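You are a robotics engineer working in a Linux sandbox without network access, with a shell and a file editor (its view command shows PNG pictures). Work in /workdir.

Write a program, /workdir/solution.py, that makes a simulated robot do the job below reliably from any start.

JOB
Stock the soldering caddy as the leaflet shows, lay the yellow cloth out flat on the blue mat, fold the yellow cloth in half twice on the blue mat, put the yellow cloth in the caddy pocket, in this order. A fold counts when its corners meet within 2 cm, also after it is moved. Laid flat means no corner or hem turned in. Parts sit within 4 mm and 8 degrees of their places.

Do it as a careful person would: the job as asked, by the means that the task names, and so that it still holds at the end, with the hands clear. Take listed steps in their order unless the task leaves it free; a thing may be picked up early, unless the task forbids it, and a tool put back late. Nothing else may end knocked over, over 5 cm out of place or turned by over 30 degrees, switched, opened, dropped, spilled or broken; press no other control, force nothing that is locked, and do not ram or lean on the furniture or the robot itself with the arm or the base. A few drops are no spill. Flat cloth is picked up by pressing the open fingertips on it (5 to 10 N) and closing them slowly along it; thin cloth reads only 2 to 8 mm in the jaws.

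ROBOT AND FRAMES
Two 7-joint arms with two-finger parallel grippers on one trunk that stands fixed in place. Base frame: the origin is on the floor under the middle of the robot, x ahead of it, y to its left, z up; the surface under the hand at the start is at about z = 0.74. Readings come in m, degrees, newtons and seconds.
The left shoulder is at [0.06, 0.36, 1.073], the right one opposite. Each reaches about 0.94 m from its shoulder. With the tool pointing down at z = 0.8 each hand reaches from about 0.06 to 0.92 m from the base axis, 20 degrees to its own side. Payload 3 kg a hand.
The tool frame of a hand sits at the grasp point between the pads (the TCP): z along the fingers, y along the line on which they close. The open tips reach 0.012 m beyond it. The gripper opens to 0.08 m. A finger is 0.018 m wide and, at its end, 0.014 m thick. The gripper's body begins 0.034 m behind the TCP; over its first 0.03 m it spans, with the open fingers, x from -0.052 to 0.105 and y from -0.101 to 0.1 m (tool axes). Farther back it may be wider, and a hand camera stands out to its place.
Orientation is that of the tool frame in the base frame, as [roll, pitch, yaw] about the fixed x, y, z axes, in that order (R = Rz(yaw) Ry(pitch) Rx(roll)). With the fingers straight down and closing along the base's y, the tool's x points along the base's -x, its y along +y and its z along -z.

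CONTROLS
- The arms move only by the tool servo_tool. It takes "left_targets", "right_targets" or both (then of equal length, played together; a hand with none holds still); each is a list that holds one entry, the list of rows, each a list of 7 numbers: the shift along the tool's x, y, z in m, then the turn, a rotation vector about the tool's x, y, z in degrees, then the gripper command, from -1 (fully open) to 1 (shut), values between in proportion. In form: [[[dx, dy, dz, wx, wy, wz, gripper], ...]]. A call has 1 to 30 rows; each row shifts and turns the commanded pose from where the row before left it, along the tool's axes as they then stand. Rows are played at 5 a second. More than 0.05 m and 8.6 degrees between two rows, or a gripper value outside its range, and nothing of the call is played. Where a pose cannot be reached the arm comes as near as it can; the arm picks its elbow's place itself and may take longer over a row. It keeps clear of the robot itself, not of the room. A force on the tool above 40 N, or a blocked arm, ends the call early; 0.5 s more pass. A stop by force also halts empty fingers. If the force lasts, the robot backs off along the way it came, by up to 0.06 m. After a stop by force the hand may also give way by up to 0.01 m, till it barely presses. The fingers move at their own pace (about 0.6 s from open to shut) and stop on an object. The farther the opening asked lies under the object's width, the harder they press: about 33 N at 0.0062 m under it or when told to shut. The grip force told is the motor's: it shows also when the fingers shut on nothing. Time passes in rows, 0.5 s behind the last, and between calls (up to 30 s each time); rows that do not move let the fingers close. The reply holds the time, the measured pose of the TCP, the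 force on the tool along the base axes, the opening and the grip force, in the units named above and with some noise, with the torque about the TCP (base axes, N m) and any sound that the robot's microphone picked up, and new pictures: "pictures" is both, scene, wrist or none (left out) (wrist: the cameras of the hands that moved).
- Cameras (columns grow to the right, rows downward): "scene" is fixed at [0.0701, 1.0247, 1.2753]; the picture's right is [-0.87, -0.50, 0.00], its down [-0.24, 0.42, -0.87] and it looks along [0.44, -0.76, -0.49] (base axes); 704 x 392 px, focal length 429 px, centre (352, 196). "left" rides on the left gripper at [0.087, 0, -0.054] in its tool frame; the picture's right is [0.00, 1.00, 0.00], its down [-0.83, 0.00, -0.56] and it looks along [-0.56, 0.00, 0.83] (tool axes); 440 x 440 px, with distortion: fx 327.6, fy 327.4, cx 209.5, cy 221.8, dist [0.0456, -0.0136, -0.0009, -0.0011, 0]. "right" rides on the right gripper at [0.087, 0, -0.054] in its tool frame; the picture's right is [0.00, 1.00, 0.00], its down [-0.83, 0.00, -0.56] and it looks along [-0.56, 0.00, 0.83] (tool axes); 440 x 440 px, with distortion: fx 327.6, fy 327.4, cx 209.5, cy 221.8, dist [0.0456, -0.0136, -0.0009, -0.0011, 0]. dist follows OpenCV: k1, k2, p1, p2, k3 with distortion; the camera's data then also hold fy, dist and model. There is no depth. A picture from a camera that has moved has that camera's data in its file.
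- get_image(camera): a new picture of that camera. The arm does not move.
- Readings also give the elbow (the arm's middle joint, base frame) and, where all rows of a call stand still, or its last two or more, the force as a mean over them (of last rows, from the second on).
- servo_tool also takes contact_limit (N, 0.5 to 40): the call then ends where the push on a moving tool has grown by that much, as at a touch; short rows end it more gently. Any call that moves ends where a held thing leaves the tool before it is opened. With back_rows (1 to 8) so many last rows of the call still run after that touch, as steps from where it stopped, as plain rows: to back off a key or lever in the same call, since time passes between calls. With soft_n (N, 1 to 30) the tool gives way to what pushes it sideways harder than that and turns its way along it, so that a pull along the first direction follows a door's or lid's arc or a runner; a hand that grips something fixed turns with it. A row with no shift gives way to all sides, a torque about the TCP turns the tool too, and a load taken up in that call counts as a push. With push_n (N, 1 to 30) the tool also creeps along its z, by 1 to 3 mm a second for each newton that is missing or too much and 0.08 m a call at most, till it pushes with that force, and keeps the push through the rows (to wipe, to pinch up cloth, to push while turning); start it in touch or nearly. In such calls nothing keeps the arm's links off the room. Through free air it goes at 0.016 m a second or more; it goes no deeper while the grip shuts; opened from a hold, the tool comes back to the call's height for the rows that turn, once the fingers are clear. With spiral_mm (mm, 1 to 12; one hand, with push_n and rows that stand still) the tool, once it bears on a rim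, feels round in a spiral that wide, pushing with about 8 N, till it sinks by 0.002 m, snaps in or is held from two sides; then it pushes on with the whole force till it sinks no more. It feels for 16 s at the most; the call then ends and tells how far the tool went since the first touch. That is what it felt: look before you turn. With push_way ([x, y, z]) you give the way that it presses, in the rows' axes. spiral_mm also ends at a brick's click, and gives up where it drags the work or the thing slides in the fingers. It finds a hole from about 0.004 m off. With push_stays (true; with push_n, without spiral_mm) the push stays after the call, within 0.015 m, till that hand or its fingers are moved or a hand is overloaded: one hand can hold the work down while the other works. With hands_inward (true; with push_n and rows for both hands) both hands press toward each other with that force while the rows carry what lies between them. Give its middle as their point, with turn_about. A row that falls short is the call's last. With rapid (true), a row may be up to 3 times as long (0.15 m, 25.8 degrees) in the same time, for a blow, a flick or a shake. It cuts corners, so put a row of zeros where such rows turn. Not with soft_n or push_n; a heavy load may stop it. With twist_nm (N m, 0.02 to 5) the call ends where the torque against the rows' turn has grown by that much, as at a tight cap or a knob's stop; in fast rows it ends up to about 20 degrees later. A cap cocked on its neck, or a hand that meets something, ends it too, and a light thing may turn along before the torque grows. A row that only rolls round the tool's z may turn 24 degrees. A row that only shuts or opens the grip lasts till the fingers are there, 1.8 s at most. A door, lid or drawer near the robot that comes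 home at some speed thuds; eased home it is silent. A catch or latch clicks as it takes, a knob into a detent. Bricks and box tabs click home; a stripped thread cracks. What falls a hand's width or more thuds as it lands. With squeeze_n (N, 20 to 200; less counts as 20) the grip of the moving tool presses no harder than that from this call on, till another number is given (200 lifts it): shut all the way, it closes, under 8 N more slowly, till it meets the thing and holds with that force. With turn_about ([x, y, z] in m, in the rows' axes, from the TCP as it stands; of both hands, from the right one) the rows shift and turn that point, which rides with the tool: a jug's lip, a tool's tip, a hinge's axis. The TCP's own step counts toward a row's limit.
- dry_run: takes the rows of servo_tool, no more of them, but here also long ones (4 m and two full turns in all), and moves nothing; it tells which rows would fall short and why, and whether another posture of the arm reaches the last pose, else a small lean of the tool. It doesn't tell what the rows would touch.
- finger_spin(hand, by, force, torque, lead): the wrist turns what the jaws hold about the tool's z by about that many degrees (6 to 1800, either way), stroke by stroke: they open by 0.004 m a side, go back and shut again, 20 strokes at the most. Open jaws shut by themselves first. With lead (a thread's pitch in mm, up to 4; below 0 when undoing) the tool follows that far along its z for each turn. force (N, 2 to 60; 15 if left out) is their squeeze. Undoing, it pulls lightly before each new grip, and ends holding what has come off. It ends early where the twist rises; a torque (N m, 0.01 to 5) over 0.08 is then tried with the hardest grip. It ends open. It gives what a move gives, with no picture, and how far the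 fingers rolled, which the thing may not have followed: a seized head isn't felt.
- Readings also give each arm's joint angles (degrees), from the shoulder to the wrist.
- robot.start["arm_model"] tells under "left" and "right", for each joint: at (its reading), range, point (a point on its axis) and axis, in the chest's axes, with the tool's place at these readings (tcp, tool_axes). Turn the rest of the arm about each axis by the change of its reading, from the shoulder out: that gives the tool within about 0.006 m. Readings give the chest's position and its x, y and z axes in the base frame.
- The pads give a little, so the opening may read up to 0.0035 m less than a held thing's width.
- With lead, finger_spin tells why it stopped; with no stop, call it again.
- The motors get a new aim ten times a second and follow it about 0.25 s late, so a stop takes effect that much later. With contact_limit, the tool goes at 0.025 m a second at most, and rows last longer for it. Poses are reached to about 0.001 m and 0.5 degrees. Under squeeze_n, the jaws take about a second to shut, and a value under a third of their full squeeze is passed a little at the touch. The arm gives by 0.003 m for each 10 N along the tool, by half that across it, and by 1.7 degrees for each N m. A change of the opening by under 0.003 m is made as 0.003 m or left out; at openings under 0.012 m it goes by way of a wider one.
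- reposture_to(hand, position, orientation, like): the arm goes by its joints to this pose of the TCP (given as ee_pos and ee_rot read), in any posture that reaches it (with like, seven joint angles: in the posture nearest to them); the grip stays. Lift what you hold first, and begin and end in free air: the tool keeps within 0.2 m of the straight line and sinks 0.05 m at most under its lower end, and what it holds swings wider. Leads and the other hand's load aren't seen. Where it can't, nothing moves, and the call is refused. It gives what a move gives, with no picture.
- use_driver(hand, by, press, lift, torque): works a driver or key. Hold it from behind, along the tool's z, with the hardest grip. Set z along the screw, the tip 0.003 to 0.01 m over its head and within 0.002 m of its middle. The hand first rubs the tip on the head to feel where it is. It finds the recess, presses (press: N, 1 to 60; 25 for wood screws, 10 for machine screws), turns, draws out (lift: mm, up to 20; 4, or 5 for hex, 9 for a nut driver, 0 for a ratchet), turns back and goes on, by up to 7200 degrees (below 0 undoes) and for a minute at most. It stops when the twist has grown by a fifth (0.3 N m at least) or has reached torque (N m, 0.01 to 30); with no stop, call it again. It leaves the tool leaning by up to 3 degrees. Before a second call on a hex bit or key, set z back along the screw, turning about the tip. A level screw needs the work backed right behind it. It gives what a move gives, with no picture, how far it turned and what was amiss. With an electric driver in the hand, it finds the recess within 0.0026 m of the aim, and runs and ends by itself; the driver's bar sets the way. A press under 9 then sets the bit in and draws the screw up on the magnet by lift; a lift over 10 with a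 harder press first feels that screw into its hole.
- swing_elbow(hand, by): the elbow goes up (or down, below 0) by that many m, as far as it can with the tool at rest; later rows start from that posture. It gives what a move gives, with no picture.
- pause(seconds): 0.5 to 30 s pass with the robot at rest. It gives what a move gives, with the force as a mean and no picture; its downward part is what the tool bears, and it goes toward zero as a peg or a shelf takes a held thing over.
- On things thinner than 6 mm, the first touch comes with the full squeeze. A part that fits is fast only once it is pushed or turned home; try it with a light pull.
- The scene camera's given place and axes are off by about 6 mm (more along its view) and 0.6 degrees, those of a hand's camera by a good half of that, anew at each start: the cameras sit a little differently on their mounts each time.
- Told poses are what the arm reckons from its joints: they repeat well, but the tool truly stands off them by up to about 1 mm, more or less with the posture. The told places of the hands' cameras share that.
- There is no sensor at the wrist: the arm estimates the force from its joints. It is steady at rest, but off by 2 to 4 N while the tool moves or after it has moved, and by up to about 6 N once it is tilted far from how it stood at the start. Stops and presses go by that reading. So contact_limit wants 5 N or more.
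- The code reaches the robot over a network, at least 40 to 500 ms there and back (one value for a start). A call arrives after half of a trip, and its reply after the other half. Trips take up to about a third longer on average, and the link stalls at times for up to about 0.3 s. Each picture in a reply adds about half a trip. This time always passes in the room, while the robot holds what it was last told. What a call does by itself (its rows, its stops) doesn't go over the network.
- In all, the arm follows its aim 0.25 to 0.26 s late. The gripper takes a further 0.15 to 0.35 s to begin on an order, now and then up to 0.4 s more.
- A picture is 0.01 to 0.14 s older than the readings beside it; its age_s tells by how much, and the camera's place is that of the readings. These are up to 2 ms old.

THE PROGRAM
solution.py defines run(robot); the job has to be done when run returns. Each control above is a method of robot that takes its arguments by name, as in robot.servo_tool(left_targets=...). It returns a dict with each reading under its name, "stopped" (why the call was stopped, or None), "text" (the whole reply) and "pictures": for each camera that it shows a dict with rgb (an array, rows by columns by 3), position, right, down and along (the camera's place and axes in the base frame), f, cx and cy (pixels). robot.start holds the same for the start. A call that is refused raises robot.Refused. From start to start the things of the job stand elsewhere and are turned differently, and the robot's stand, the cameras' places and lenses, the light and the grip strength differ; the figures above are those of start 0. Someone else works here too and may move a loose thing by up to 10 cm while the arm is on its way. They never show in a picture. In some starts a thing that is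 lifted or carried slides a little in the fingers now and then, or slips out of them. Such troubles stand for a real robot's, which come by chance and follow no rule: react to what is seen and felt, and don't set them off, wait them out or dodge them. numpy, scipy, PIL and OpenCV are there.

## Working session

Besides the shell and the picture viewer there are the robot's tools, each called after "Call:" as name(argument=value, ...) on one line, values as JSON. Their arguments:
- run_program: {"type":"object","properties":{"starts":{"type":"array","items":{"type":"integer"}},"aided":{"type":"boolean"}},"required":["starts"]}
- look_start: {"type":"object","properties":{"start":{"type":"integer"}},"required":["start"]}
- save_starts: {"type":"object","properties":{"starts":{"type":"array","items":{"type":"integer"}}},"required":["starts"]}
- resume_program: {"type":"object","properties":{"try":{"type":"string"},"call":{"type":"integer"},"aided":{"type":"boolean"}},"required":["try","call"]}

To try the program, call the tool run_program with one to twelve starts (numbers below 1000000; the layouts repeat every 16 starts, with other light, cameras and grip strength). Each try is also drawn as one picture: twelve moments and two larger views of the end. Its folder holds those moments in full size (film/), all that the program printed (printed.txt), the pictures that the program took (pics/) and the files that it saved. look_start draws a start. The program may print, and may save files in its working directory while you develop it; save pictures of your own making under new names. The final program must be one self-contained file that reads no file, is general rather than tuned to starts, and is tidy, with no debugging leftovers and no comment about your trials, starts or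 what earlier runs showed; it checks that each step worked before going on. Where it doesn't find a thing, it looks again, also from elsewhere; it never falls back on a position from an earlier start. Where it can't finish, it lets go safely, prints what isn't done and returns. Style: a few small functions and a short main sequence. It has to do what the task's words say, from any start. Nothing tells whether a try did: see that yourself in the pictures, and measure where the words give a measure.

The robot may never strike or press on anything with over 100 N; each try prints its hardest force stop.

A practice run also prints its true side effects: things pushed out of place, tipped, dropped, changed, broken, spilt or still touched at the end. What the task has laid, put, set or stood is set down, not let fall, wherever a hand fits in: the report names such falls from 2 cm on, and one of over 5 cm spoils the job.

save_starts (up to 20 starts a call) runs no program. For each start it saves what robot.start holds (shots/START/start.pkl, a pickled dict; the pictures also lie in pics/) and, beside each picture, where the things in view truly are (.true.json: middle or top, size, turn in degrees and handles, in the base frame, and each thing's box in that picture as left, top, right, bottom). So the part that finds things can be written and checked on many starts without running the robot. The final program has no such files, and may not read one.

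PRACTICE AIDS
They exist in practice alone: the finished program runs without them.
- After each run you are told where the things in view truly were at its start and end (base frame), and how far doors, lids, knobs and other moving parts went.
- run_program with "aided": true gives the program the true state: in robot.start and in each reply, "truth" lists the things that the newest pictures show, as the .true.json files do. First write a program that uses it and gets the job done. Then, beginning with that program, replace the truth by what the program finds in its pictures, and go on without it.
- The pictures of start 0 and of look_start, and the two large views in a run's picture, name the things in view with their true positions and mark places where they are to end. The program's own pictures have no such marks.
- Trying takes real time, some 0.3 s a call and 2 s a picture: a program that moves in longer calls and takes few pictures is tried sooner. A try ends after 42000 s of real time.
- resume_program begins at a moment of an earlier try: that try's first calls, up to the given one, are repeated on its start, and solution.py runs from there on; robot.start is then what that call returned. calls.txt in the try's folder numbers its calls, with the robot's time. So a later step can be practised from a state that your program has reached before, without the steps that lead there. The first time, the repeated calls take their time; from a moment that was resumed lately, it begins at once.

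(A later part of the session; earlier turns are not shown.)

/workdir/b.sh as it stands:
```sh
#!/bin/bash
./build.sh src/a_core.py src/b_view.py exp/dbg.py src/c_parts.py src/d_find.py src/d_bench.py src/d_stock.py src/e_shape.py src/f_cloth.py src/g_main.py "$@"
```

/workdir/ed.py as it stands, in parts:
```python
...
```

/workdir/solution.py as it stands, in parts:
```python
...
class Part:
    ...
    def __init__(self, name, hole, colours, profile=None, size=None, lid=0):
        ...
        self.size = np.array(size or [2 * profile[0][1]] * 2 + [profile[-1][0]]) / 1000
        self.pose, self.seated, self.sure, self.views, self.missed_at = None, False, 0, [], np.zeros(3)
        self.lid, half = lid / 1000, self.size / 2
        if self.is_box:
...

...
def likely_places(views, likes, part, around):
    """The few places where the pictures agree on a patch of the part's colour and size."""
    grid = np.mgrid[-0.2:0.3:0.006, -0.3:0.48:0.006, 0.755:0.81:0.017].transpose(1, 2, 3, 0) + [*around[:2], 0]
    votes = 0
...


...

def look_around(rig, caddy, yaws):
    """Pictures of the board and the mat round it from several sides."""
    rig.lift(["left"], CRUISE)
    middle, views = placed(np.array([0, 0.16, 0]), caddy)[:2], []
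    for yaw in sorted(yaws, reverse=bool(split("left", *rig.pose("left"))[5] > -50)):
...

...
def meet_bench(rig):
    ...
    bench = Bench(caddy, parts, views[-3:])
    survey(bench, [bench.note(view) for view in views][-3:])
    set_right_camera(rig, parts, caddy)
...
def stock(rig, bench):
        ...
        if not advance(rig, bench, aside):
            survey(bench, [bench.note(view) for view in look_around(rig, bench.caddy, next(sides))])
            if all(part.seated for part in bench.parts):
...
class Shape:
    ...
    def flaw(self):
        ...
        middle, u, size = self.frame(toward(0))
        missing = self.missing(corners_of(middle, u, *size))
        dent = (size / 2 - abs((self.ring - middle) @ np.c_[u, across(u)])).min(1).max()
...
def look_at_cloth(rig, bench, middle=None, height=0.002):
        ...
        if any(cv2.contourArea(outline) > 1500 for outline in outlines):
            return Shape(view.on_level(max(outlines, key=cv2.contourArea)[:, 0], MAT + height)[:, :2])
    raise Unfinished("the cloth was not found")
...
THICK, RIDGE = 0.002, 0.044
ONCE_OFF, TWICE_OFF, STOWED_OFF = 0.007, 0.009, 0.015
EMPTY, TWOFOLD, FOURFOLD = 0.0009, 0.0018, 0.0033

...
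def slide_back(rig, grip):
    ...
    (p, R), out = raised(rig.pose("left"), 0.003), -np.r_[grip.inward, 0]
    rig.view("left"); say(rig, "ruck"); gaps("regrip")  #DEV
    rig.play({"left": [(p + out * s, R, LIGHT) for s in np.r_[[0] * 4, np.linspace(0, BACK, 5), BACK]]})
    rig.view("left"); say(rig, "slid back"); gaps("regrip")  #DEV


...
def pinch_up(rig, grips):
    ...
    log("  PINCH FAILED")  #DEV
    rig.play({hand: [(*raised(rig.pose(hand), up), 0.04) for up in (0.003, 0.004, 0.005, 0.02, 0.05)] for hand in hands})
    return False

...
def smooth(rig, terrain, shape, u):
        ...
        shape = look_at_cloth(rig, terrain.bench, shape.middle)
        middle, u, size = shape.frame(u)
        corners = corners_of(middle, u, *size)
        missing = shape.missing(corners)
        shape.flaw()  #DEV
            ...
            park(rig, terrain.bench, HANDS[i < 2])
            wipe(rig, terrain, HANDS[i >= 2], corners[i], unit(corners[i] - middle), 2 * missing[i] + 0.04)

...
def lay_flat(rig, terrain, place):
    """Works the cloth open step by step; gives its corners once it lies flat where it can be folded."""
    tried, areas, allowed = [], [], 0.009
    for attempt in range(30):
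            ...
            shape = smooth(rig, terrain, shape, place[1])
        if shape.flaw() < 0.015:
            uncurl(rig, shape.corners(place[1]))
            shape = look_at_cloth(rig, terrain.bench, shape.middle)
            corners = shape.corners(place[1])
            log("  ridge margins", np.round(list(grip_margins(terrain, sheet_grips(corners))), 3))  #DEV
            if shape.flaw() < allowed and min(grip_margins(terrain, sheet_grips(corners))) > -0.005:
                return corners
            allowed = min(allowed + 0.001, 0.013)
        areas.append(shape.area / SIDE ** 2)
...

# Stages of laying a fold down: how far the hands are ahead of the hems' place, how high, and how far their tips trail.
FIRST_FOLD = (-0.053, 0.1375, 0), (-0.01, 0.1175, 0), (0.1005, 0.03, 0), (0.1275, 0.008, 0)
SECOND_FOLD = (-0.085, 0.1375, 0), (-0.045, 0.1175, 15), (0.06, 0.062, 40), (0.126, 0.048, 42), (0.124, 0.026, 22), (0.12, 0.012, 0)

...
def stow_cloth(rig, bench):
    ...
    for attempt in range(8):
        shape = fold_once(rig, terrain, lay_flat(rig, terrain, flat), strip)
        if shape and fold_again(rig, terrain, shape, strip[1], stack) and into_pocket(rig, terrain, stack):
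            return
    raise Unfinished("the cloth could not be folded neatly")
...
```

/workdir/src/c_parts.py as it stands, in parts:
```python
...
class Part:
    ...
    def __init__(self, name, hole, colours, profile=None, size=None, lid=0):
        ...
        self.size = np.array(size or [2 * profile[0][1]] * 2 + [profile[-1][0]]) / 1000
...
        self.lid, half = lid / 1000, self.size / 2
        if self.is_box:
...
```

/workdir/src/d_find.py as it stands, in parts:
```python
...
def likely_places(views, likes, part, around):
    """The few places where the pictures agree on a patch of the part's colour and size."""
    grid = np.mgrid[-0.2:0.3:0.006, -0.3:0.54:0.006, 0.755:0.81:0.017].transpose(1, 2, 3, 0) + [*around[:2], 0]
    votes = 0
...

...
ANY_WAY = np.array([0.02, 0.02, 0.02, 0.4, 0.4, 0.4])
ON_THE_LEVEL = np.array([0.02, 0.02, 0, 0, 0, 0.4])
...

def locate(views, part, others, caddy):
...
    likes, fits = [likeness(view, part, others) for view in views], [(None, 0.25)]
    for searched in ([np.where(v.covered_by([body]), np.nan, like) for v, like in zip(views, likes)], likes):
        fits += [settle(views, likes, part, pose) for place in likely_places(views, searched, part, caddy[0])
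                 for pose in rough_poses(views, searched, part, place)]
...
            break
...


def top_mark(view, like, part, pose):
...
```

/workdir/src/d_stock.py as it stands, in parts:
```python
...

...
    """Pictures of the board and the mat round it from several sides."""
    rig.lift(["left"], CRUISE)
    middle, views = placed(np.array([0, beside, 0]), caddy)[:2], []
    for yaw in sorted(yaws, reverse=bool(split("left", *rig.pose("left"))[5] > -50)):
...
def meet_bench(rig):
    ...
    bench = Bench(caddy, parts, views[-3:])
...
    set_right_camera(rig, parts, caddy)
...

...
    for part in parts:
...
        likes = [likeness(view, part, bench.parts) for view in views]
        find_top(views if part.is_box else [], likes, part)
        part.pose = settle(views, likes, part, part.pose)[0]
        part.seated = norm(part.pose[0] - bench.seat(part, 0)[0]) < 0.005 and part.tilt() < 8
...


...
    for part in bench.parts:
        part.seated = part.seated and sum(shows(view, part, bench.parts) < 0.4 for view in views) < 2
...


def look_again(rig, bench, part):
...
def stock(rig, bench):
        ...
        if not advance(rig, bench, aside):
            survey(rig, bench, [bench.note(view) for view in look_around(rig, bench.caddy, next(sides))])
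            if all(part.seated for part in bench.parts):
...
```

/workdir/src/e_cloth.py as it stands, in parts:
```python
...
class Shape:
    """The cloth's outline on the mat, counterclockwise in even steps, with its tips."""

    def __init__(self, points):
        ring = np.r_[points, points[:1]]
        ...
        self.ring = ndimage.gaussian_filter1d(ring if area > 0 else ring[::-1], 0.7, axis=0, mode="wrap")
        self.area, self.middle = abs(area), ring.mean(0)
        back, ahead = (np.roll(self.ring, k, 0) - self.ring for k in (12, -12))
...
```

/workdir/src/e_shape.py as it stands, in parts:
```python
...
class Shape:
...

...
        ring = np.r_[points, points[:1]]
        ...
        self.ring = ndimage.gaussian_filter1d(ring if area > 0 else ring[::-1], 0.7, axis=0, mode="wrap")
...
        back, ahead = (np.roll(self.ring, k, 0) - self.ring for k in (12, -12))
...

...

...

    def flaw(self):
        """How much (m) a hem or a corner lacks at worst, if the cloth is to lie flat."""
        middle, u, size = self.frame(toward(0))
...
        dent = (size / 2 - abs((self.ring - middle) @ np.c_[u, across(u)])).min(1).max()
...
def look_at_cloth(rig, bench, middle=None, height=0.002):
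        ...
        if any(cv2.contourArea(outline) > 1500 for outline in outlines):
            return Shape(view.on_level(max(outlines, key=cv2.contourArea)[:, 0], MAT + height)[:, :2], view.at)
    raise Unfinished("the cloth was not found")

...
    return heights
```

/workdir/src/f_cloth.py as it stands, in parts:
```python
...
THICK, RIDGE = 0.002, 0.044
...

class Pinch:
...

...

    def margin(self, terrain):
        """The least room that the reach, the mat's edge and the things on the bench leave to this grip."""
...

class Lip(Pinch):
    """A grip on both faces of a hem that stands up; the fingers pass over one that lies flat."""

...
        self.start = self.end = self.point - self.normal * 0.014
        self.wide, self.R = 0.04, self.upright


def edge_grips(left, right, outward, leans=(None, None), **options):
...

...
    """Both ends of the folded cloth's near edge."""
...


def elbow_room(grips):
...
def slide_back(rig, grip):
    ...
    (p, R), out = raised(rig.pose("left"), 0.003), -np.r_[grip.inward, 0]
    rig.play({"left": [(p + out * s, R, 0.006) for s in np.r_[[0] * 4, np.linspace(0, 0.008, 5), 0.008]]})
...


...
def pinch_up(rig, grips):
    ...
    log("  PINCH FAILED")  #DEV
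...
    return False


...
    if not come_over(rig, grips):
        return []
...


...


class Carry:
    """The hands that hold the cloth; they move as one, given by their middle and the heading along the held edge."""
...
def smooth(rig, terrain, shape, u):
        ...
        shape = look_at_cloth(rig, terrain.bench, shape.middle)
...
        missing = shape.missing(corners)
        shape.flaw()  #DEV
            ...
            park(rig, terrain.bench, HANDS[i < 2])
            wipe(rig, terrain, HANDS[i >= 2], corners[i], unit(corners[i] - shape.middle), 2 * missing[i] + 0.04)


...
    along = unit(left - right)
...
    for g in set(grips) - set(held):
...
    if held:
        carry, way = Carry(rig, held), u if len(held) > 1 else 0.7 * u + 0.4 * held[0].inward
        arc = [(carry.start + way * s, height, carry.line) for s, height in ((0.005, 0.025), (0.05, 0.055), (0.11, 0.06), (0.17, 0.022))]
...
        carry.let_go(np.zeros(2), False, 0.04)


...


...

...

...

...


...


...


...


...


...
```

```bash
cd /workdir && cat > /tmp/ed1.py <<'E'
from ed import *
# ---- stocking: look further left
f='src/d_find.py'
sub(f,'-0.3:0.48:0.006','-0.3:0.54:0.006')
swap(f,'def locate(','''
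def locate(views, part, others, caddy):
    """Finds a part's pose in several pictures, on the caddy only if it is nowhere else; tells how well it fits, too."""
    part.pose, body = None, placed(box((-0.122, -0.285, -0.022), (0.122, 0.082, 0)), caddy)
    likes, fits = [likeness(view, part, others) for view in views], [(None, 0.25)]
    for searched in ([np.where(v.covered_by([body]), np.nan, like) for v, like in zip(views, likes)], likes):
        fits += [settle(views, likes, part, pose) for place in likely_places(views, searched, part, caddy[0])
                 for pose in rough_poses(views, searched, part, place)]
        if max(support for _, support in fits) > WELL_SEEN:
            break
    return max(fits, key=lambda fit: fit[1])
''')
sub(f,'ANY_WAY = np','WELL_SEEN = 0.4\nANY_WAY = np')
f='src/c_parts.py'
sub(f,'''        self.pose, self.seated, self.sure, self.views, self.missed_at = None, False, 0, [], np.zeros(3)
''','''        self.pose, self.seated, self.views, self.missed_at = None, False, [], np.zeros(3)
        self.support = self.sure = 0
''')
f='src/d_stock.py'
sub(f,'def look_around(rig, caddy, yaws):','def look_around(rig, caddy, yaws, beside=0.16):')
sub(f,'np.array([0, 0.16, 0])','np.array([0, beside, 0])')
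sub(f,'survey(bench, [bench.note(view) for view in views][-3:])','survey(rig, bench, [bench.note(view) for view in views][-3:])')
sub(f,'survey(bench, [bench.note(view) for view in look_around','survey(rig, bench, [bench.note(view) for view in look_around')
swap(f,'def survey(','''
def search(bench, views, parts):
    """Finds these parts in the pictures, unless they showed better in earlier ones."""
    for part in parts:
        earlier = part.pose, part.support, part.views
        part.pose, part.support, part.views = max((*locate(views, part, bench.parts, bench.caddy), views), earlier, key=lambda fit: fit[1])
    for part in (part for part in parts if part.pose and part.views is views):
        likes = [likeness(view, part, bench.parts) for view in views]
        find_top(views if part.is_box else [], likes, part)
        part.pose = settle(views, likes, part, part.pose)[0]
        part.seated = norm(part.pose[0] - bench.seat(part, 0)[0]) < 0.005 and part.tilt() < 8
        tell(part, "survey %.2f" % part.support)  #DEV


def survey(rig, bench, views):
    """Checks the seated parts and finds the others, looking further left for any that don't show well."""
    for part in bench.parts:
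        part.seated = part.seated and sum(shows(view, part, bench.parts) < 0.4 for view in views) < 2
        if not part.seated:
            part.pose, part.support, part.sure = None, 0, 0
    search(bench, views, [part for part in bench.parts if not part.seated])
    doubtful = [part for part in bench.parts if not part.seated and part.support < WELL_SEEN]
    if doubtful:
        log("  FURTHER", [part.name for part in doubtful])  #DEV
        search(bench, [bench.note(view) for view in look_around(rig, bench.caddy, (70, 0, -70), 0.38)], doubtful)
''')

# ---- shape
f='src/e_shape.py'
sub(f,'''    """The cloth's outline on the mat, counterclockwise in even steps, with its tips."""

    def __init__(self, points):''','''    """The cloth's outline on the mat as seen from an eye, counterclockwise in even steps, with its tips."""

    def __init__(self, points, eye):''')
sub(f,'self.area, self.middle = abs(area), ring.mean(0)','self.area, self.middle, self.eye = abs(area), ring.mean(0), eye')
sub(f,'MAT + height)[:, :2])','MAT + height)[:, :2], view.at)')
sub(f,'missing = self.missing(corners_of(middle, u, *size))','missing = self.missing(self.corners(u))')
sub(f,'''    def flaw(self):''','''    def ends(self, corners):
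        """The points of the outline that lie farthest toward the corners."""
        return self.ring[np.argmax(self.ring @ (corners - self.middle).T, 0)]

    def shortfall(self, corners):
        """How much the shortest hem lacks."""
        return SIDE - norm(self.ends(corners) - np.roll(self.ends(corners), 1, 0)).min()

    def flaw(self):''')
open(f,'a').write('''

def corner_heights(rig, bench, shape, corners):
    """How high the corners stand: as far up their lines of sight from above as a low view across the cloth shows yellow."""
    ends, ups, heights = shape.ends(corners), np.arange(0, 0.04, 0.0005), np.zeros(4)
    for hand, other, pair in (("left", "right", [2, 3]), ("right", "left", [0, 1])):
        way = unit(corners[pair].mean(0) - shape.middle)
        park(rig, bench, other)
        rig.travel(hand, *in_reach(hand, *camera_at(above(shape.middle - way * 0.13, 0.14), heading(way), -24)))
        view = rig.view(hand)
        keep("low", view, shape, corners, pair)  #DEV
        for i in pair:
            foot = above(ends[i] + unit(shape.middle - ends[i]) * 0.003, 0.002)
            sight = foot + np.outer(ups, (shape.eye - foot) / (shape.eye - foot)[2])
            heights[i] = max(ups[sample(yellow(view), view.pixels(sight)) > 0.5], default=0)
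    return heights
''')

# ---- cloth
f='src/f_cloth.py'
sub(f,'ONCE_OFF, TWICE_OFF, STOWED_OFF = 0.007, 0.009, 0.015\nEMPTY, TWOFOLD, FOURFOLD = 0.0009, 0.0018, 0.0033',
      'LIP, ONCE_OFF, TWICE_OFF, STOWED_OFF = 0.0095, 0.007, 0.009, 0.018\nEMPTY, TWOFOLD, FOURFOLD = 0.0009, 0.0018, 0.0026')
sub(f,'R, LIGHT) for s in np.r_[[0] * 4, np.linspace(0, BACK, 5), BACK]]})','R, 0.006) for s in np.r_[[0] * 4, np.linspace(0, 0.008, 5), 0.008]]})')
sub(f,'''    rig.view("left"); say(rig, "ruck"); gaps("regrip")  #DEV\n''','')
sub(f,'''    rig.view("left"); say(rig, "slid back"); gaps("regrip")  #DEV\n''','''    say(rig, "slid back")  #DEV\n''')
swap(f,'def pressing(','''
    def pressing(self, height, shut=0.0):
        """The pose that has the fingertips at a height over the cloth, open or shut by a share."""
        xy = self.start + (self.end - self.start) * shut
        R = in_reach(self.hand, above(xy, self.floor + height + 0.016), self.R)[1]
        return above(xy, self.floor + THICK * self.layers + height + tip_depth(R, self.wide * (1 - shut))), R
''')
swap(f,'class Lip(','''
class Lip(Pinch):
    """A grip on both faces of a hem that stands up; the fingers pass over one that lies flat."""

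    def __init__(self, hand, corner, normal, inward):
        super().__init__(hand, corner + inward * 0.013, normal, inward)
        self.start = self.end = self.point - self.normal * 0.014
        self.wide, self.R = 0.04, self.upright
''')
swap(f,'def stack_grips(','''
def stack_grips(corners, bite=0.037):
    """Both ends of the folded cloth's near edge."""
    return edge_grips(corners[0], corners[3], across(unit(corners[0] - corners[3])), (5, 24), layers=4, bite=bite)
''')
sub(f,'''class Carry:''','''def take_by_faces(rig, grips):
    """Shuts the fingers just over the cloth, on an edge that stands up; gives the grips that hold it."""
    if not come_over(rig, grips):
        return []
    shares = np.r_[0, np.linspace(0, 1, 8), 1, 1, 1]
    rig.play({g.hand: [g.pressing(0.004, late) + (g.wide * (1 - s),) for s, late in zip(shares, np.r_[0, shares])] for g in grips})
    say(rig, "lip grip %d" % grips[0].layers, [g.hand for g in grips])  #DEV
    return [g for g in grips if rig.width(g.hand) > g.least]


def back_off(rig, hands):
    rig.play({hand: [(*raised(rig.pose(hand), up), 0.04) for up in (0.003, 0.004, 0.005, 0.02, 0.05, 0.09)] for hand in hands})


class Carry:''')
sub(f,'''    rig.play({hand: [(*raised(rig.pose(hand), up), 0.04) for up in (0.003, 0.004, 0.005, 0.02, 0.05)] for hand in hands})
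    return False''','''    back_off(rig, hands)
    return False''')
sub(f,'''        middle, u, size = shape.frame(u)
        corners = corners_of(middle, u, *size)
        missing = shape.missing(corners)''','''        corners = shape.corners(u)
        missing = shape.missing(corners)''')
sub(f,'unit(corners[i] - middle), 2 * missing[i]','unit(corners[i] - shape.middle), 2 * missing[i]')
swap(f,'def uncurl(','''
def uncurl(rig, bench, left, right, u, lipped):
    """Takes the hem between two corners by its faces where it stands up; bends it over along u and lays it back."""
    along = unit(left - right)
    grips = list(itertools.compress([Lip("left", left, -u, -along), Lip("right", right, -u, along)], lipped))
    held = take_by_faces(rig, grips)
    for g in set(grips) - set(held):
        back_off(rig, [g.hand])
        park(rig, bench, g.hand)
    if held:
        carry, way = Carry(rig, held), u if len(held) > 1 else 0.7 * u + 0.4 * held[0].inward
        arc = [(carry.start + way * s, height, carry.line) for s, height in ((0.005, 0.025), (0.05, 0.055), (0.11, 0.06), (0.17, 0.022))]
        carry.move(arc + [(carry.start + way * 0.18, 0.01, carry.line)] * 3 + arc[::-1] + [(carry.start - u * 0.004, 0.017, carry.line)], 0.12)
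        carry.let_go(np.zeros(2), False, 0.04)


def flatten_corners(rig, bench, shape, u):
    """Uncurls the corners that stand up; gives the shape then, and how high the highest corner still stands."""
    for look in range(3):
        corners = shape.corners(u)
        heights = corner_heights(rig, bench, shape, corners)
        if look == 2 or heights.max() < LIP + 0.001 * look:
            return shape, heights.max()
        for left, right, side in ((1, 2, -1), (0, 3, 1)):
            lipped = heights[[left, right]] > LIP
            if lipped.any():
                park(rig, bench, HANDS[int(lipped[0])])
                uncurl(rig, bench, corners[left], corners[right], -across(unit(corners[left] - corners[right])) * side, lipped)
        shape = look_at_cloth(rig, bench, shape.middle)
''')
sub(f,'''tried, areas, allowed = [], [], 0.009''','''tried, areas, allowed = [], [], 0.0105''')
sub(f,'''        if shape.flaw() < 0.015:
            uncurl(rig, shape.corners(place[1]))
            shape = look_at_cloth(rig, terrain.bench, shape.middle)
            corners = shape.corners(place[1])
''','''        if shape.flaw() < 0.022:
            shape, lip = flatten_corners(rig, terrain.bench, shape, place[1])
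            corners = shape.corners(place[1])
            log("  gate", shape.flaw(), shape.shortfall(corners), lip, allowed)  #DEV
''')
sub(f,'if shape.flaw() < allowed and min(grip_margins','if max(shape.flaw(), shape.shortfall(corners), 0.9 * lip) < allowed and min(grip_margins')
sub(f,'allowed = min(allowed + 0.001, 0.013)','allowed = min(allowed + 0.001, 0.016)')
sub(f,'SECOND_FOLD = (-0.085, 0.1375, 0), (-0.045, 0.1175, 15), (0.06, 0.062, 40), (0.126, 0.048, 42), (0.124, 0.026, 22), (0.12, 0.012, 0)',
      'SECOND_FOLD = (-0.075, 0.1375, 0), (-0.035, 0.1175, 10), (0.07, 0.055, 26), (0.126, 0.036, 28), (0.124, 0.022, 15), (0.12, 0.012, 0)\n'
      'STOWING = (-0.068, 0.157, 0), (-0.02, 0.145, 10), (0.04, 0.1, 24), (0.09, 0.07, 28), (0.128, 0.052, 28), (0.126, 0.038, 15), (0.123, 0.026, 0)')
swap(f,'def fold_once(','''
def fold_once(rig, corners, place):
    """Folds the flat cloth into a strip; tells whether the hands got hold of it."""
    grips, (middle, u) = sheet_grips(corners), place
    aimed(grips)  #DEV
    if not pinch_up(rig, grips):
        return False
    drape(rig, grips, middle + across(u) * SIDE / 4, -across(u), FIRST_FOLD)
    return True
''')
swap(f,'def fold_again(','''
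def fold_again(rig, bench, strip, place):
    """Folds the strip into a square if its layers match; tells whether the hands got hold of both."""
    for attempt in range(2):
        shape = look_at_cloth(rig, bench, strip[0], 0.003)
        gaps("ONCE")  #DEV
        if shape.mismatch(strip[1], SIDE, SIDE / 2) > ONCE_OFF:
            return False
        corners, (middle, u) = shape.corners(strip[1]), place
        way = -across(unit(corners[1] - corners[0]))
        inside = corners[:2].mean(0) + way * SIDE / 4
        grips = strip_grips(shape.edge(inside, -way), shape.edge(inside, way))
        if pinch_up(rig, grips):
            drape(rig, grips, middle + u * SIDE / 4, -u, SECOND_FOLD)
            return True
    return False
''')
swap(f,'def lay_in_pocket(','''
def take_stack(rig, corners, standing):
    """Takes the folded cloth by its spine, by the faces while that stands up; gives the grips if both hands hold it."""
    grips = stack_grips(corners, 0.03 if standing else 0.037)
    if not standing:
        return pinch_up(rig, grips) and grips
    for g in grips:
        g.R = g.upright
    if len(take_by_faces(rig, grips)) == 2:
        return grips
    back_off(rig, HANDS)


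def lay_in_pocket(rig, bench, grips, middle):
    """Lifts the folded cloth and draws it into the pocket over the far rim, which combs its layers back."""
    carry, hem = Carry(rig, grips), bench.pocket + [0.07, -0.004]
    carry.lift(middle, hem - [STOWING[0][0], 0], 0.19, 90)
    gaps("carried")  #DEV
    carry.move([(hem - [ahead, 0], height, 90, trail) for ahead, height, trail in STOWING], 0.1, pictures=PICS)
    gaps("down")  #DEV
    carry.let_go(toward(180), False, 0.028)
''')
swap(f,'def into_pocket(','''
def into_pocket(rig, bench, place):
    """Puts the cloth into the pocket if it is folded neatly; tells whether it lies there as neatly."""
    for attempt in range(3):
        shape = look_at_cloth(rig, bench, place[0], 0.005)
        gaps("TWICE")  #DEV
        if shape.mismatch(place[1], SIDE / 2, SIDE / 2) > TWICE_OFF:
            return False
        peek(rig, bench, shape, place[1])  #DEV
        grips = take_stack(rig, shape.corners(place[1]), attempt == 0)
        if grips:
            gaps("stack")  #DEV
            lay_in_pocket(rig, bench, grips, shape.middle)
            shape = look_at_cloth(rig, bench, bench.pocket, HOLE_FLOOR - MAT + 0.005)
            gaps("POCKET")  #DEV
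            log("  inside", abs(shape.ring - bench.pocket).max())  #DEV
            peek(rig, bench, shape, toward(0))  #DEV
            return shape.mismatch(toward(0), SIDE / 2, SIDE / 2) < STOWED_OFF and abs(shape.ring - bench.pocket).max() < 0.108
    return False
''')
sub(f,'''        shape = fold_once(rig, terrain, lay_flat(rig, terrain, flat), strip)
        if shape and fold_again(rig, terrain, shape, strip[1], stack) and into_pocket(rig, terrain, stack):
''','''        corners = lay_flat(rig, terrain, flat)
        if fold_once(rig, corners, strip) and fold_again(rig, bench, strip, stack) and into_pocket(rig, bench, stack):
''')
sub(f,'# Stages of laying a fold down:','# Stages of laying the cloth down:')
E
python3 /tmp/ed1.py 2>&1 || (cp /tmp/ed1.py ./ed1.py && python3 ed1.py); rm -f ed1.py; grep -n "def \|^class " src/f_cloth.py | wc -l; git status 2>/dev/null | head -1
```

```text
62
```

```bash
cd /workdir && python3 - <<'E'
from ed import *
f='src/f_cloth.py'
sub(f,'''                park(rig, bench, HANDS[int(lipped[0])])
''','')
sub(f,'''    held = take_by_faces(rig, grips)
''','''    if not lipped[0]:
        park(rig, bench, "left")
    held = take_by_faces(rig, grips)
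''')
E
cat > exp/e28.py <<'E'
PICS='none'; T_STOCK=800; WALL=9300; KEPT=[]
import pickle as _pk
_look,_advance,_flat,_heights=look_at_cloth,advance,lay_flat,corner_heights
def keep(tag,view,shape,corners,pair):
    KEPT.append(dict(tag=tag,shot=view.shot,at=view.at,R=view.R,fingers=view.fingers,ring=shape.ring,eye=shape.eye,middle=shape.middle,corners=corners,pair=pair,true=true()))
    _pk.dump(KEPT[-1],open('keep%03d.pkl'%len(KEPT),'wb'))
def peek(rig,bench,shape,u):
    c=shape.corners(u); out=unit(c[1]-SHOULDER['right'][:2])
    rig.travel('right',*in_reach('right',*camera_at(above(c[1]-out*.07,.22),max(heading(out),20),20))); keep('peek',rig.view('right'),shape,c,[1])
def corner_heights(rig,bench,shape,corners):
    h=_heights(rig,bench,shape,corners); t=true(); z=np.array([t[np.argmin(norm(t[:,:2]-c)),2]-MAT for c in corners])
    log('HEIGHTS',len(KEPT),(h*1000).round().astype(int),'true',(z*1000).round().astype(int),'t',rig.now['t']); return z
def look_at_cloth(rig,bench,middle=None,height=.002):
    if middle is None and _time.time()-_T0>WALL: raise Unfinished('time')
    return _look(rig,bench,middle,height)
def advance(rig,bench,aside):
    if rig.now['t']>T_STOCK: raise Unfinished('stock time')
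    return _advance(rig,bench,aside)
def lay_flat(*a):
    global PICS
    PICS='none'; r=_flat(*a); PICS='wrist'; return r
def run(robot):
    import traceback
    rig=Rig(robot); note_truth(robot.start); bench=meet_bench(rig)
    log('SETUP',START,(bench.caddy[0].round(4).tolist(),rig.mount['left'].round(4).tolist(),rig.mount['right'].round(4).tolist()))
    for step in (stock,stow_cloth):
        try: step(rig,bench); print(step.__name__,'done',rig.now['t'])
        except Unfinished as why: print('UNFINISHED',why); clear_hands(rig)
        except Exception: log(traceback.format_exc()); print('CRASH',step.__name__); clear_hands(rig)
        say(rig,'END '+step.__name__)
E
./b.sh exp/e28.py; cat t_smoke2.py | head -30; cat t_plan3.py | head -40; python3 - <<'E'
import pickle
F=pickle.load(open('/workdir/v/free.pkl','rb')); print(list(F))
E
```

```text
2012 solution.py
# smoke: uncurl with one or no hand holding
import re,sys
src=open('t_smoke.py').read()
src=src.replace("S.run(r);","""_u=S.uncurl; K=[0]
def unc(rig,corners):
    K[0]+=1; w=rig.width; bad=[('left',),('right',),('left','right')][(K[0]+int(sys.argv[2]))%3]
    rig.width=lambda h: 0.0 if h in bad else w(h)
    try: _u(rig,corners)
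    finally: del rig.width
S.uncurl=unc
S.run(r);""")
exec(src)
# offline: plan the whole stocking for all layouts (+ random moves) with a mock rig. args: seed0 layouts...
from t_find import *
poses={int(r[-3:])%16:q for r,q in pickle.load(open('v/poses.pkl','rb')).items()}
class Rb:
    class Refused(Exception): pass
    def __init__(s): s.start=pickle.load(open('/workdir/shots/0/start.pkl','rb'))
    def dry_run(s,**k): return {'text':'every row is in reach'}
S.log=lambda *a: LOG.append(' '.join(str(np.round(x,3).tolist() if isinstance(x,np.ndarray) else x) for x in a))
seed=int(sys.argv[1])
for L in map(int,sys.argv[2:]):
    LOG=[]; rng=np.random.default_rng(seed*100+L); T=start_truth(L); parts=S.leaflet_parts(); bc=T['caddy board']['centre']
    c=(np.array([bc[0],bc[1]+.035,.772]),np.eye(3)); rig=S.Rig(Rb()); b=S.Bench.__new__(S.Bench); b.caddy,b.parts=c,parts
    b.grid=np.mgrid[-0.36:0.46:S.CELL,-0.8:0.66:S.CELL,0:1][...,0].transpose(1,2,0)+S.above(c[0],0)
    b.free=(b.grid[...,0]<bc[0]+.2)|(b.grid[...,1]>bc[1]+.23)
    for i,p in enumerate(parts):
        if L in poses: p.pose=poses[L][i]
        else:
            t=T[TN.get(p.name,p.name)]; R=S.turn(S.UP,t['yaw'])@S.turn([1,0,0],t['tilt']); p.pose=(np.array(t['centre']),R)
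        if p.tilt()>135 or 45<p.tilt() and rng.random()<.5 and seed: p.pose=(p.pose[0],p.pose[1]@S.turn([0,1,0],180))
    note=''
    if seed:
        p=parts[rng.integers(8)]; ter=S.Terrain(b,b.solids([p]))
        for k in range(200):
            R=S.turn(S.UP,rng.uniform(0,360))@(S.turn([1,0,0],90) if rng.random()<.6 else np.eye(3))
            q=S.above(p.pose[0][:2]+rng.uniform(-.1,.1,2),p.depth(R)); on=abs(q[0]-bc[0])<.135 and q[1]<bc[1]+.25; q[2]+=.01*on
            if q[0]>bc[0]-.18 and q[0]<bc[0]+.24 and ter.room(S.skin(p.at((q+S.UP*.001,R)),.005)).min()>.003: p.pose=(q,R); note='%s at %s tilt %.0f'%(p.name,(q-c[0]).round(2),p.tilt()); break
    out=[]; aside=[]; t0=time.time()
    for p in parts: p.views=[1]
    def shift(rig,b,who,seat):
        plan=S.plan_shift(rig,b,who,seat)
        if not plan: out.append('('+who.name[:4]+')'); return None
        who.pose=plan[3]; who.views=[]; who.seated=S.norm(plan[3][0]-b.seat(who,0)[0])<.001
        out.append(who.name[:4]+('!' if who.seated else '^' if who.tilt()<2 else '_')+('' if seat else '*')+('T' if plan[2]-plan[1]<.01 else '')); return True
    S.shift=shift; S.say=lambda *a: None
    for it in range(22):
        if not S.advance(rig,b,aside): break
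    print(L,'OK ' if all(p.seated for p in parts) else 'BAD',' '.join(out),'%.0fs'%(time.time()-t0),note,flush=True)
    if len(sys.argv)==3: print('\n'.join(l for l in LOG))
[640, 641, 642, 643, 644, 646, 648, 650, 651, 652, 653, 655]
```

```bash
cd /workdir && cat > t_smoke3.py <<'E'
# smoke test of the cloth chain with a synthetic cloth; reports the least room per calling function. args: start (of run 039)
from fake import *
import inspect,collections,warnings; warnings.simplefilter('ignore')
ST=int(sys.argv[1]); L=ST%16; rng=np.random.default_rng(ST); FREE=pickle.load(open('v/free.pkl','rb'))[ST]
T=start_truth(L); bc=T['caddy board']['centre']; c=(np.array([bc[0],bc[1]+.035,.772]),np.eye(3)); C=np.array(bc[:2])-[.185,.25]
W={'poly':C+[.2,-.2]+np.array([[0,.06],[.07,0],[.02,-.08],[-.06,-.03]])}
DEV=hasattr(S,'TRUTH')
def setc(poly,own,z=[.745]*4):
    W['poly']=poly; W['z']=np.array(z)
    if DEV: S.TRUTH['yellow cloth']={'own_corners':np.c_[own,z].tolist(),'lies_open':1,'top_z':.75}
ROOM=collections.defaultdict(lambda:[9,9,9]); TER=[]
class F(Fake):
    def get_image(s,camera):
        p=np.array(s.n[camera+'_ee_pos']); R=Ro.from_euler('xyz',s.n[camera+'_ee_rot'],degrees=True).as_matrix()
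        d=dict(position=p+R@S.LENS,right=R@[0,1,0],down=R@[-.829,0,-.559],along=R@[-.559,0,.829],f=327.,cx=215.,cy=220.,rgb=np.zeros((440,440,3),np.uint8)+np.uint8([60,100,140]))
        v=S.View(d,np.zeros(6)); P=np.c_[W['poly'],[.742]*4]; cv2.fillPoly(d['rgb'],[np.int32(v.pixels(P)*16)],(220,180,10),shift=4)
        for i in range(4):
            if W['z'][i]>.746:
                a,b=S.unit(P[i-1]-P[i])*.02,S.unit(P[(i+1)%4]-P[i])*.02
                cv2.fillPoly(d['rgb'],[np.int32(v.pixels(np.array([P[i]+a,P[i]+b,P[i]+(a+b)*.25+[0,0,W['z'][i]-.742]]))*16)],(220,180,10),shift=4)
        for f in p+S.fingers(s.n[camera+'_grip_width'])@R.T: cv2.fillConvexPoly(d['rgb'],cv2.convexHull(np.int32(v.pixels(f))),(20,20,20))
        if inspect.stack()[2][3]=='corner_heights': cv2.imwrite('/workdir/v/low_%s.png'%camera,d['rgb'][:,:,::-1])
        return {'pictures':{camera:d}}
    def servo_tool(s,**k):
        who=[f[3] for f in inspect.stack() if f[3] in('uncurl','corner_heights','take_stack','lay_in_pocket','drape','spread','sweep','wipe','pinch_up','look_at_cloth','fetch_back')]
        if TER and who:
            at={h:(np.array(s.n[h+'_ee_pos']),Ro.from_euler('xyz',s.n[h+'_ee_rot'],degrees=True)) for h in S.HANDS}; op={h:s.n[h+'_grip_width'] for h in S.HANDS}
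            for i in range(len(next(v for n,v in k.items() if n.endswith('targets'))[0])):
                for h in S.HANDS:
                    if h+'_targets' in k: r=k[h+'_targets'][0][i]; p,R=at[h]; at[h]=p+R.apply(r[:3]),R*Ro.from_rotvec(r[3:6],degrees=True); op[h]=(1-r[6])*.04
                P={h:(p,R.as_matrix()) for h,(p,R) in at.items()}
                now=[min(TER[0].room_for_hand(S.raised(P[h],.003),op[h]) for h in P),S.arms_apart(P['left'],P['right']),min(S.reach_left(h,*P[h]) for h in P)]
                ROOM[who[-1]]=np.minimum(ROOM[who[-1]],now)
        return super().servo_tool(**k)
r=F(L,[]); del r.start['truth']; r.n.pop('truth'); setc(W['poly'],W['poly'])
def mb(rig):
    b=S.Bench(c,S.leaflet_parts(),[rig.view('left')]); b.grey=np.array([90.,90,90]); b.free=FREE.copy(); b.note=lambda v:v; return b
S.meet_bench=mb
def st(rig,b):
    for p in b.parts: p.pose=b.seat(p,90)
    rig.travel('left',S.above(c[0],.3),S.tool(-60)); rig.travel('right',*S.RIGHT_REST)
    TER.append(S.Terrain(b,b.solids()))
S.stock=st
def wrap(name,after,before=None):
    f=getattr(S,name)
    def g(*a):
        if before: before(*a)
        x=f(*a); after(*a); return x
    setattr(S,name,g)
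loose=lambda *a: setc(*[C+[.2,-.2]+np.array([[.1,.14],[.1,-.14],[-.1,-.05],[-.12,.14]])]*2)
wrap('sweep',loose); wrap('fetch_back',loose)
wrap('spread',lambda rig,sh,place,*a: setc(*[S.corners_of(*place,.295,.295)]*2,.74+rng.choice([.003,.013,.018],4)))
wrap('uncurl',lambda *a: setc(W['poly'],W['poly'],np.where(rng.random(4)<.5,.743,W['z'])))
def draped(rig,grips,hem,way,*a):
    if grips[-1].layers==1: u=S.across(way); k=S.corners_of(hem+way*.07,u,.295,.145)
    else: k=S.corners_of(hem+way*.07,way,.146,.146)
    setc(k,k)
N=[0]
def pk(rig,b,g,c):
    N[0]+=1; k=S.corners_of(b.pocket,S.toward(2),.147+.03*(N[0]==1),.147); setc(k,k)
wrap('lay_in_pocket',pk); wrap('drape',draped)
_w=S.Rig.width
S.Rig.width=lambda s,h: 0.0 if inspect.stack()[2][3]=='take_by_faces' and rng.random()<.2 else _w(s,h)
S.run(r); print(ST,r.calls,r.n['t'],{k:np.round(np.array(v)*1000).astype(int).tolist() for k,v in ROOM.items()})
if DEV: print('\n'.join(l[:170] for l in open('/tmp/off/log.txt').read().split('\n') if l.startswith(('HEIGHTS','  gate','Trace','  File','  KEPT')) or 'Error' in l or len(sys.argv)>2)[-1500:])
E
time python3 t_smoke3.py 640
```

```text
st done 5.6
stow_cloth done 508.6
640 198 508.6 {'look_at_cloth': [81, 61, 6], 'sweep': [27, 311, 187], 'spread': [42, 106, 4], 'corner_heights': [179, 353, 72], 'uncurl': [23, 127, 4], 'pinch_up': [57, 34, 77], 'drape': [44, 85, 4], 'take_stack': [54, 61, 32], 'lay_in_pocket': [3, 60, 31], 'fetch_back': [27, 128, 29]}
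HEIGHTS 2 [16, 13, 12, 12] true [18, 13, 13, 13] t 90.9
HEIGHTS 4 [1, 3, 2, 2] true [3, 3, 3, 3] t 146.4
  gate 0.0014 0.0027 0.003 0.0105
HEIGHTS 8 [16, 17, 12, 2] true [18, 18, 13, 3] t 343.9
HEIGHTS 10 [1, 2, 2, 2] true [3, 3, 3, 3] t 399.8
  gate 0.0014 0.0027 0.003 0.0105
real	0m5.085s
user	0m4.889s
sys	0m0.324s
```

```bash
cd /workdir && for s in 641 642 643 644 646 648 650 651 652 653 655; do python3 t_smoke3.py $s | grep -v "^HEIGHTS\|gate\|done"; done; python3 -c "
import cv2,numpy as np
cv2.imwrite('v/m.png',np.hstack([cv2.imread('v/low_left.png'),cv2.imread('v/low_right.png')]))"
```

```text
641 198 503.8 {'look_at_cloth': [60, 59, 7], 'sweep': [25, 312, 144], 'spread': [25, 142, 9], 'corner_heights': [140, 422, 106], 'uncurl': [-4, 149, 6], 'pinch_up': [72, 54, 108], 'drape': [25, 86, 4], 'take_stack': [104, 59, 102], 'lay_in_pocket': [3, 59, 34], 'fetch_back': [25, 136, 32]}
642 304 786.0 {'look_at_cloth': [89, 60, 8], 'sweep': [25, 304, 118], 'spread': [34, 142, 8], 'corner_heights': [175, 489, 102], 'uncurl': [32, 149, 38], 'pinch_up': [62, 54, 107], 'drape': [32, 85, 5], 'take_stack': [96, 60, 69], 'lay_in_pocket': [3, 60, 16], 'fetch_back': [25, 152, 24]}
643 265 686.1 {'look_at_cloth': [55, 60, 6], 'sweep': [1, 197, 8], 'spread': [26, 128, 6], 'corner_heights': [174, 336, 125], 'uncurl': [84, 305, 75], 'pinch_up': [20, 43, 109], 'drape': [8, 86, 4], 'take_stack': [58, 60, 62], 'lay_in_pocket': [3, 59, 46], 'fetch_back': [27, 108, 79]}
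644 199 520.1 {'look_at_cloth': [19, 51, 5], 'sweep': [1, 213, 6], 'spread': [14, 121, 5], 'corner_heights': [140, 364, 116], 'uncurl': [0, 125, 88], 'pinch_up': [24, 54, 110], 'drape': [0, 86, 4], 'take_stack': [114, 59, 114], 'lay_in_pocket': [3, 53, 5], 'fetch_back': [25, 85, 80]}
646 324 843.2 {'look_at_cloth': [67, 60, 8], 'sweep': [25, 312, 160], 'spread': [27, 126, 3], 'corner_heights': [209, 302, 67], 'uncurl': [30, 120, 4], 'pinch_up': [28, 34, 72], 'drape': [12, 85, 4], 'take_stack': [111, 60, 42], 'lay_in_pocket': [3, 59, 45], 'fetch_back': [25, 123, 70]}
648 365 982.7 {'look_at_cloth': [21, 51, 6], 'sweep': [1, 213, 6], 'spread': [5, 127, 6], 'corner_heights': [134, 368, 116], 'uncurl': [0, 119, 21], 'pinch_up': [20, 54, 113], 'drape': [-4, 85, 1], 'take_stack': [74, 59, 115], 'lay_in_pocket': [3, 53, 5], 'fetch_back': [25, 85, 80]}
 138.3
  KEPT OFF [0.6116, -0.1626, 0.7966] [-0.04, 0.0, 0.012]
  KEPT OFF [0.6227, -0.1773, 0.782] [-0.035, 0.0, 0.0105]
  KEPT OFF [0.6005, -0.1827, 0.7847] [-0.015, 0.0, 0.0045]
  KEPT OFF [0.6133, -0.1881, 0.7768] [-0.02, 0.0, 0.006]
  KEPT OFF [0.6261, -0.1934, 0.769] [-0.015, 0.0, 0.0045]
  KEPT OFF [0.639, -0.1988, 0.7611] [-0.02, 0.0, 0.006]
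  KEPT OFF [0.6116, -0.1626, 0.7966] [-0.04, 0.0, 0.012]
  KEPT OFF [0.6226, -0.1773, 0.782] [-0.035, 0.0, 0.0105]
  KEPT OFF [0.6004, -0.1827, 0.7847] [-0.015, 0.0, 0.0045]
  KEPT OFF [0.6132, -0.1881, 0.7768] [-0.02, 0.0, 0.006]
  KEPT OFF [0.6261, -0.1935, 0.769] [-0.015, 0.0, 0.0045]
  KEPT OFF [0.6389, -0.1989, 0.7611] [-0.02, 0.0, 0.006]
650 212 549.2 {'look_at_cloth': [89, 60, 5], 'sweep': [1, 196, 4], 'spread': [61, 119, 8], 'corner_heights': [176, 293, 69], 'uncurl': [36, 113, 12], 'pinch_up': [26, 37, 75], 'drape': [12, 86, 4], 'take_stack': [111, 60, 36], 'lay_in_pocket': [3, 59, 25], 'fetch_back': [25, 113, 108]}
651 311 821.7 {'look_at_cloth': [89, 60, 5], 'sweep': [25, 312, 156], 'spread': [19, 142, 7], 'corner_heights': [160, 395, 108], 'uncurl': [16, 145, 23], 'pinch_up': [63, 47, 112], 'drape': [32, 86, 5], 'take_stack': [96, 60, 89], 'lay_in_pocket': [3, 59, 57], 'fetch_back': [25, 125, 37]}
652 299 777.7 {'look_at_cloth': [56, 60, 8], 'sweep': [1, 197, 8], 'spread': [27, 122, 11], 'corner_heights': [184, 328, 125], 'uncurl': [26, 117, 39], 'pinch_up': [16, 43, 109], 'drape': [6, 86, 4], 'take_stack': [58, 60, 62], 'lay_in_pocket': [3, 59, 46], 'fetch_back': [27, 108, 79]}
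653 329 852.9 {'look_at_cloth': [89, 60, 9], 'sweep': [27, 312, 155], 'spread': [35, 142, 5], 'corner_heights': [206, 359, 96], 'uncurl': [40, 142, 14], 'pinch_up': [26, 42, 99], 'drape': [18, 86, 4], 'take_stack': [58, 60, 34], 'lay_in_pocket': [3, 59, 37], 'fetch_back': [27, 120, 40]}
655 272 720.8 {'look_at_cloth': [44, 58, 12], 'sweep': [1, 176, 5], 'spread': [9, 134, 5], 'corner_heights': [138, 349, 115], 'uncurl': [6, 127, 48], 'pinch_up': [28, 42, 106], 'drape': [8, 86, 4], 'take_stack': [57, 60, 34], 'lay_in_pocket': [3, 59, 11], 'fetch_back': [27, 85, 111]}
```

View /workdir/v/m.png

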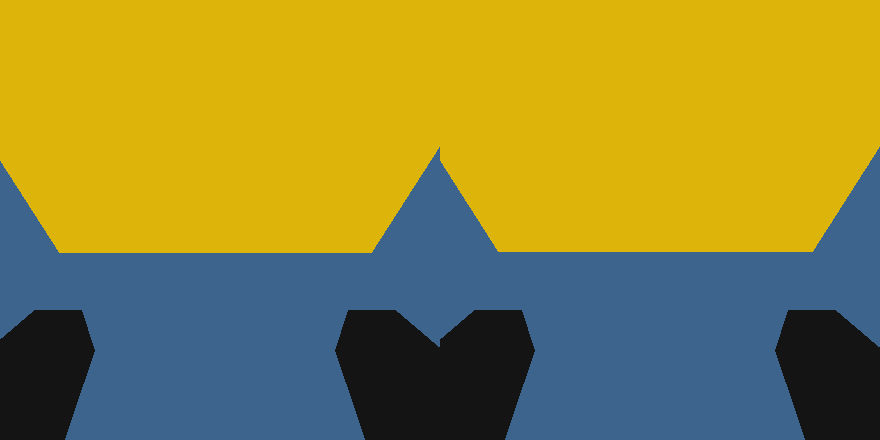

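```bash
cd /workdir && grep -c KEPT runs/044_start*/log.txt runs/043_start*/log.txt | grep -v ":0"; grep -B3 -m3 KEPT runs/044_start728/log.txt | cut -c1-150; cat > t_pocket2.py <<'E'
from off import *
import pickle,warnings,itertools; warnings.simplefilter('ignore')
globals().update({k:v for k,v in vars(S).items() if k[0]!='_' and k not in('view','log')})
ST=int(sys.argv[1]); bc=start_truth(ST)['caddy board']['centre']; b=Bench.__new__(Bench); b.caddy=(np.array([bc[0],bc[1]+.035,.772]),np.eye(3)); b.parts=leaflet_parts()
b.grid=np.mgrid[-0.36:0.46:CELL,-0.8:0.66:CELL,0:1][...,0].transpose(1,2,0)+above(b.caddy[0],0); b.free=pickle.load(open('v/free.pkl','rb'))[ST].copy(); b.pocket=b.caddy[0][:2]+[0,-.164]
for p in b.parts: p.pose=b.seat(p,90)
T=Terrain(b,b.solids()); g=stack_grips(corners_of(np.array([.6,-.3]),toward(20),.15,.15),.03); c=Carry(None,g)
for dy in (-.01,-.004,0):
    out=[]
    st=np.array(STOWING); st=np.vstack([np.linspace(a,b_,4)[:-1] for a,b_ in zip(st,st[1:])]+[st[-1:]])
    for a,h,t in st[6:]:
        P=c.poses(b.pocket+[.07-a,dy],h,90,t); r=[]
        for pose in P:
            f=FINGER_SKIN+[0,.002,0]; r+=[T.room(placed(np.r_[f,f*[1,-1,1]],pose)).min(),T.room(placed(PALM_SKIN,raised(pose,-.003))).min()]
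        out.append('%.3f:%s'%(a,'/'.join('%d'%(x*1000) for x in r)))
    print(dy,' '.join(out))
E
python3 t_pocket2.py 641;python3 t_pocket2.py 644
```

```text
runs/044_start724/log.txt:1
runs/044_start728/log.txt:2
runs/043_start692/log.txt:1
  STOP 1442.7 stopped in row 4 (right hand): the force on the tool changed by as much as was asked; the commanded pose now lies on the row's line, as 
tightened 0.258 to 0.251 t 1442.7 real 7637 | l [0.5174, -0.056, 0.8968] F [-3.6, -3.6, -1.3] w 0.0021 | r [0.3117, -0.2108, 0.901] F [1.6, 3.6, 2.2] 
hanging gaps [15, 23, 283, 290, 295, 303] xy [[520, -41], [280, -212], [287, -234], [514, -53]] z [13, 28, 29, 19] top 169 open 0.11
  KEPT OFF [0.6006, -0.1712, 0.7966] [-0.015, 0.0, 0.0045]
  KEPT OFF [0.6117, -0.1859, 0.782] [-0.01, 0.0, 0.003]
-0.01 0.040:127/180/206/165 0.057:69/122/201/177 0.073:67/112/189/194 0.090:66/105/189/208 0.103:46/102/186/216 0.115:47/69/176/215 0.128:46/75/177/204 0.127:46/75/174/209 0.127:44/80/174/216 0.126:42/62/174/212 0.125:41/28/174/200 0.124:29/24/19/189 0.123:31/14/17/183
-0.004 0.040:121/177/208/165 0.057:63/119/195/178 0.073:62/111/183/195 0.090:60/103/183/209 0.103:40/101/180/211 0.115:41/65/170/209 0.128:40/71/171/198 0.127:40/72/168/203 0.127:38/77/168/211 0.126:36/58/168/212 0.125:35/25/168/201 0.124:29/20/25/183 0.123:29/10/23/178
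0 0.040:117/174/208/166 0.057:59/118/191/179 0.073:58/110/179/196 0.090:57/102/179/209 0.103:36/100/176/208 0.115:37/63/166/205 0.128:36/69/167/195 0.127:36/70/164/199 0.127:34/75/164/207 0.126:32/54/164/208 0.125:31/24/164/199 0.124:25/18/29/179 0.123:25/7/27/174
-0.01 0.040:127/180/196/154 0.057:69/122/201/168 0.073:67/112/189/184 0.090:66/105/189/198 0.103:46/108/186/209 0.115:46/111/176/215 0.128:46/110/177/204 0.127:46/97/174/209 0.127:44/83/174/208 0.126:42/62/174/201 0.125:41/28/174/189 0.124:29/24/19/179 0.123:31/14/17/172
-0.004 0.040:121/177/197/155 0.057:63/119/195/169 0.073:62/111/183/186 0.090:60/103/183/200 0.103:40/107/180/210 0.115:39/110/170/209 0.128:40/108/171/198 0.127:40/93/168/203 0.127:38/79/168/209 0.126:36/58/168/202 0.125:35/25/168/190 0.124:29/20/25/180 0.123:29/10/23/173
0 0.040:117/174/198/156 0.057:59/118/191/170 0.073:58/110/179/186 0.090:57/102/179/200 0.103:36/106/176/208 0.115:35/109/166/205 0.128:36/107/167/195 0.127:36/89/164/199 0.127:36/76/164/207 0.126:32/54/164/203 0.125:31/24/164/191 0.124:25/18/29/179 0.123:25/7/27/174
```

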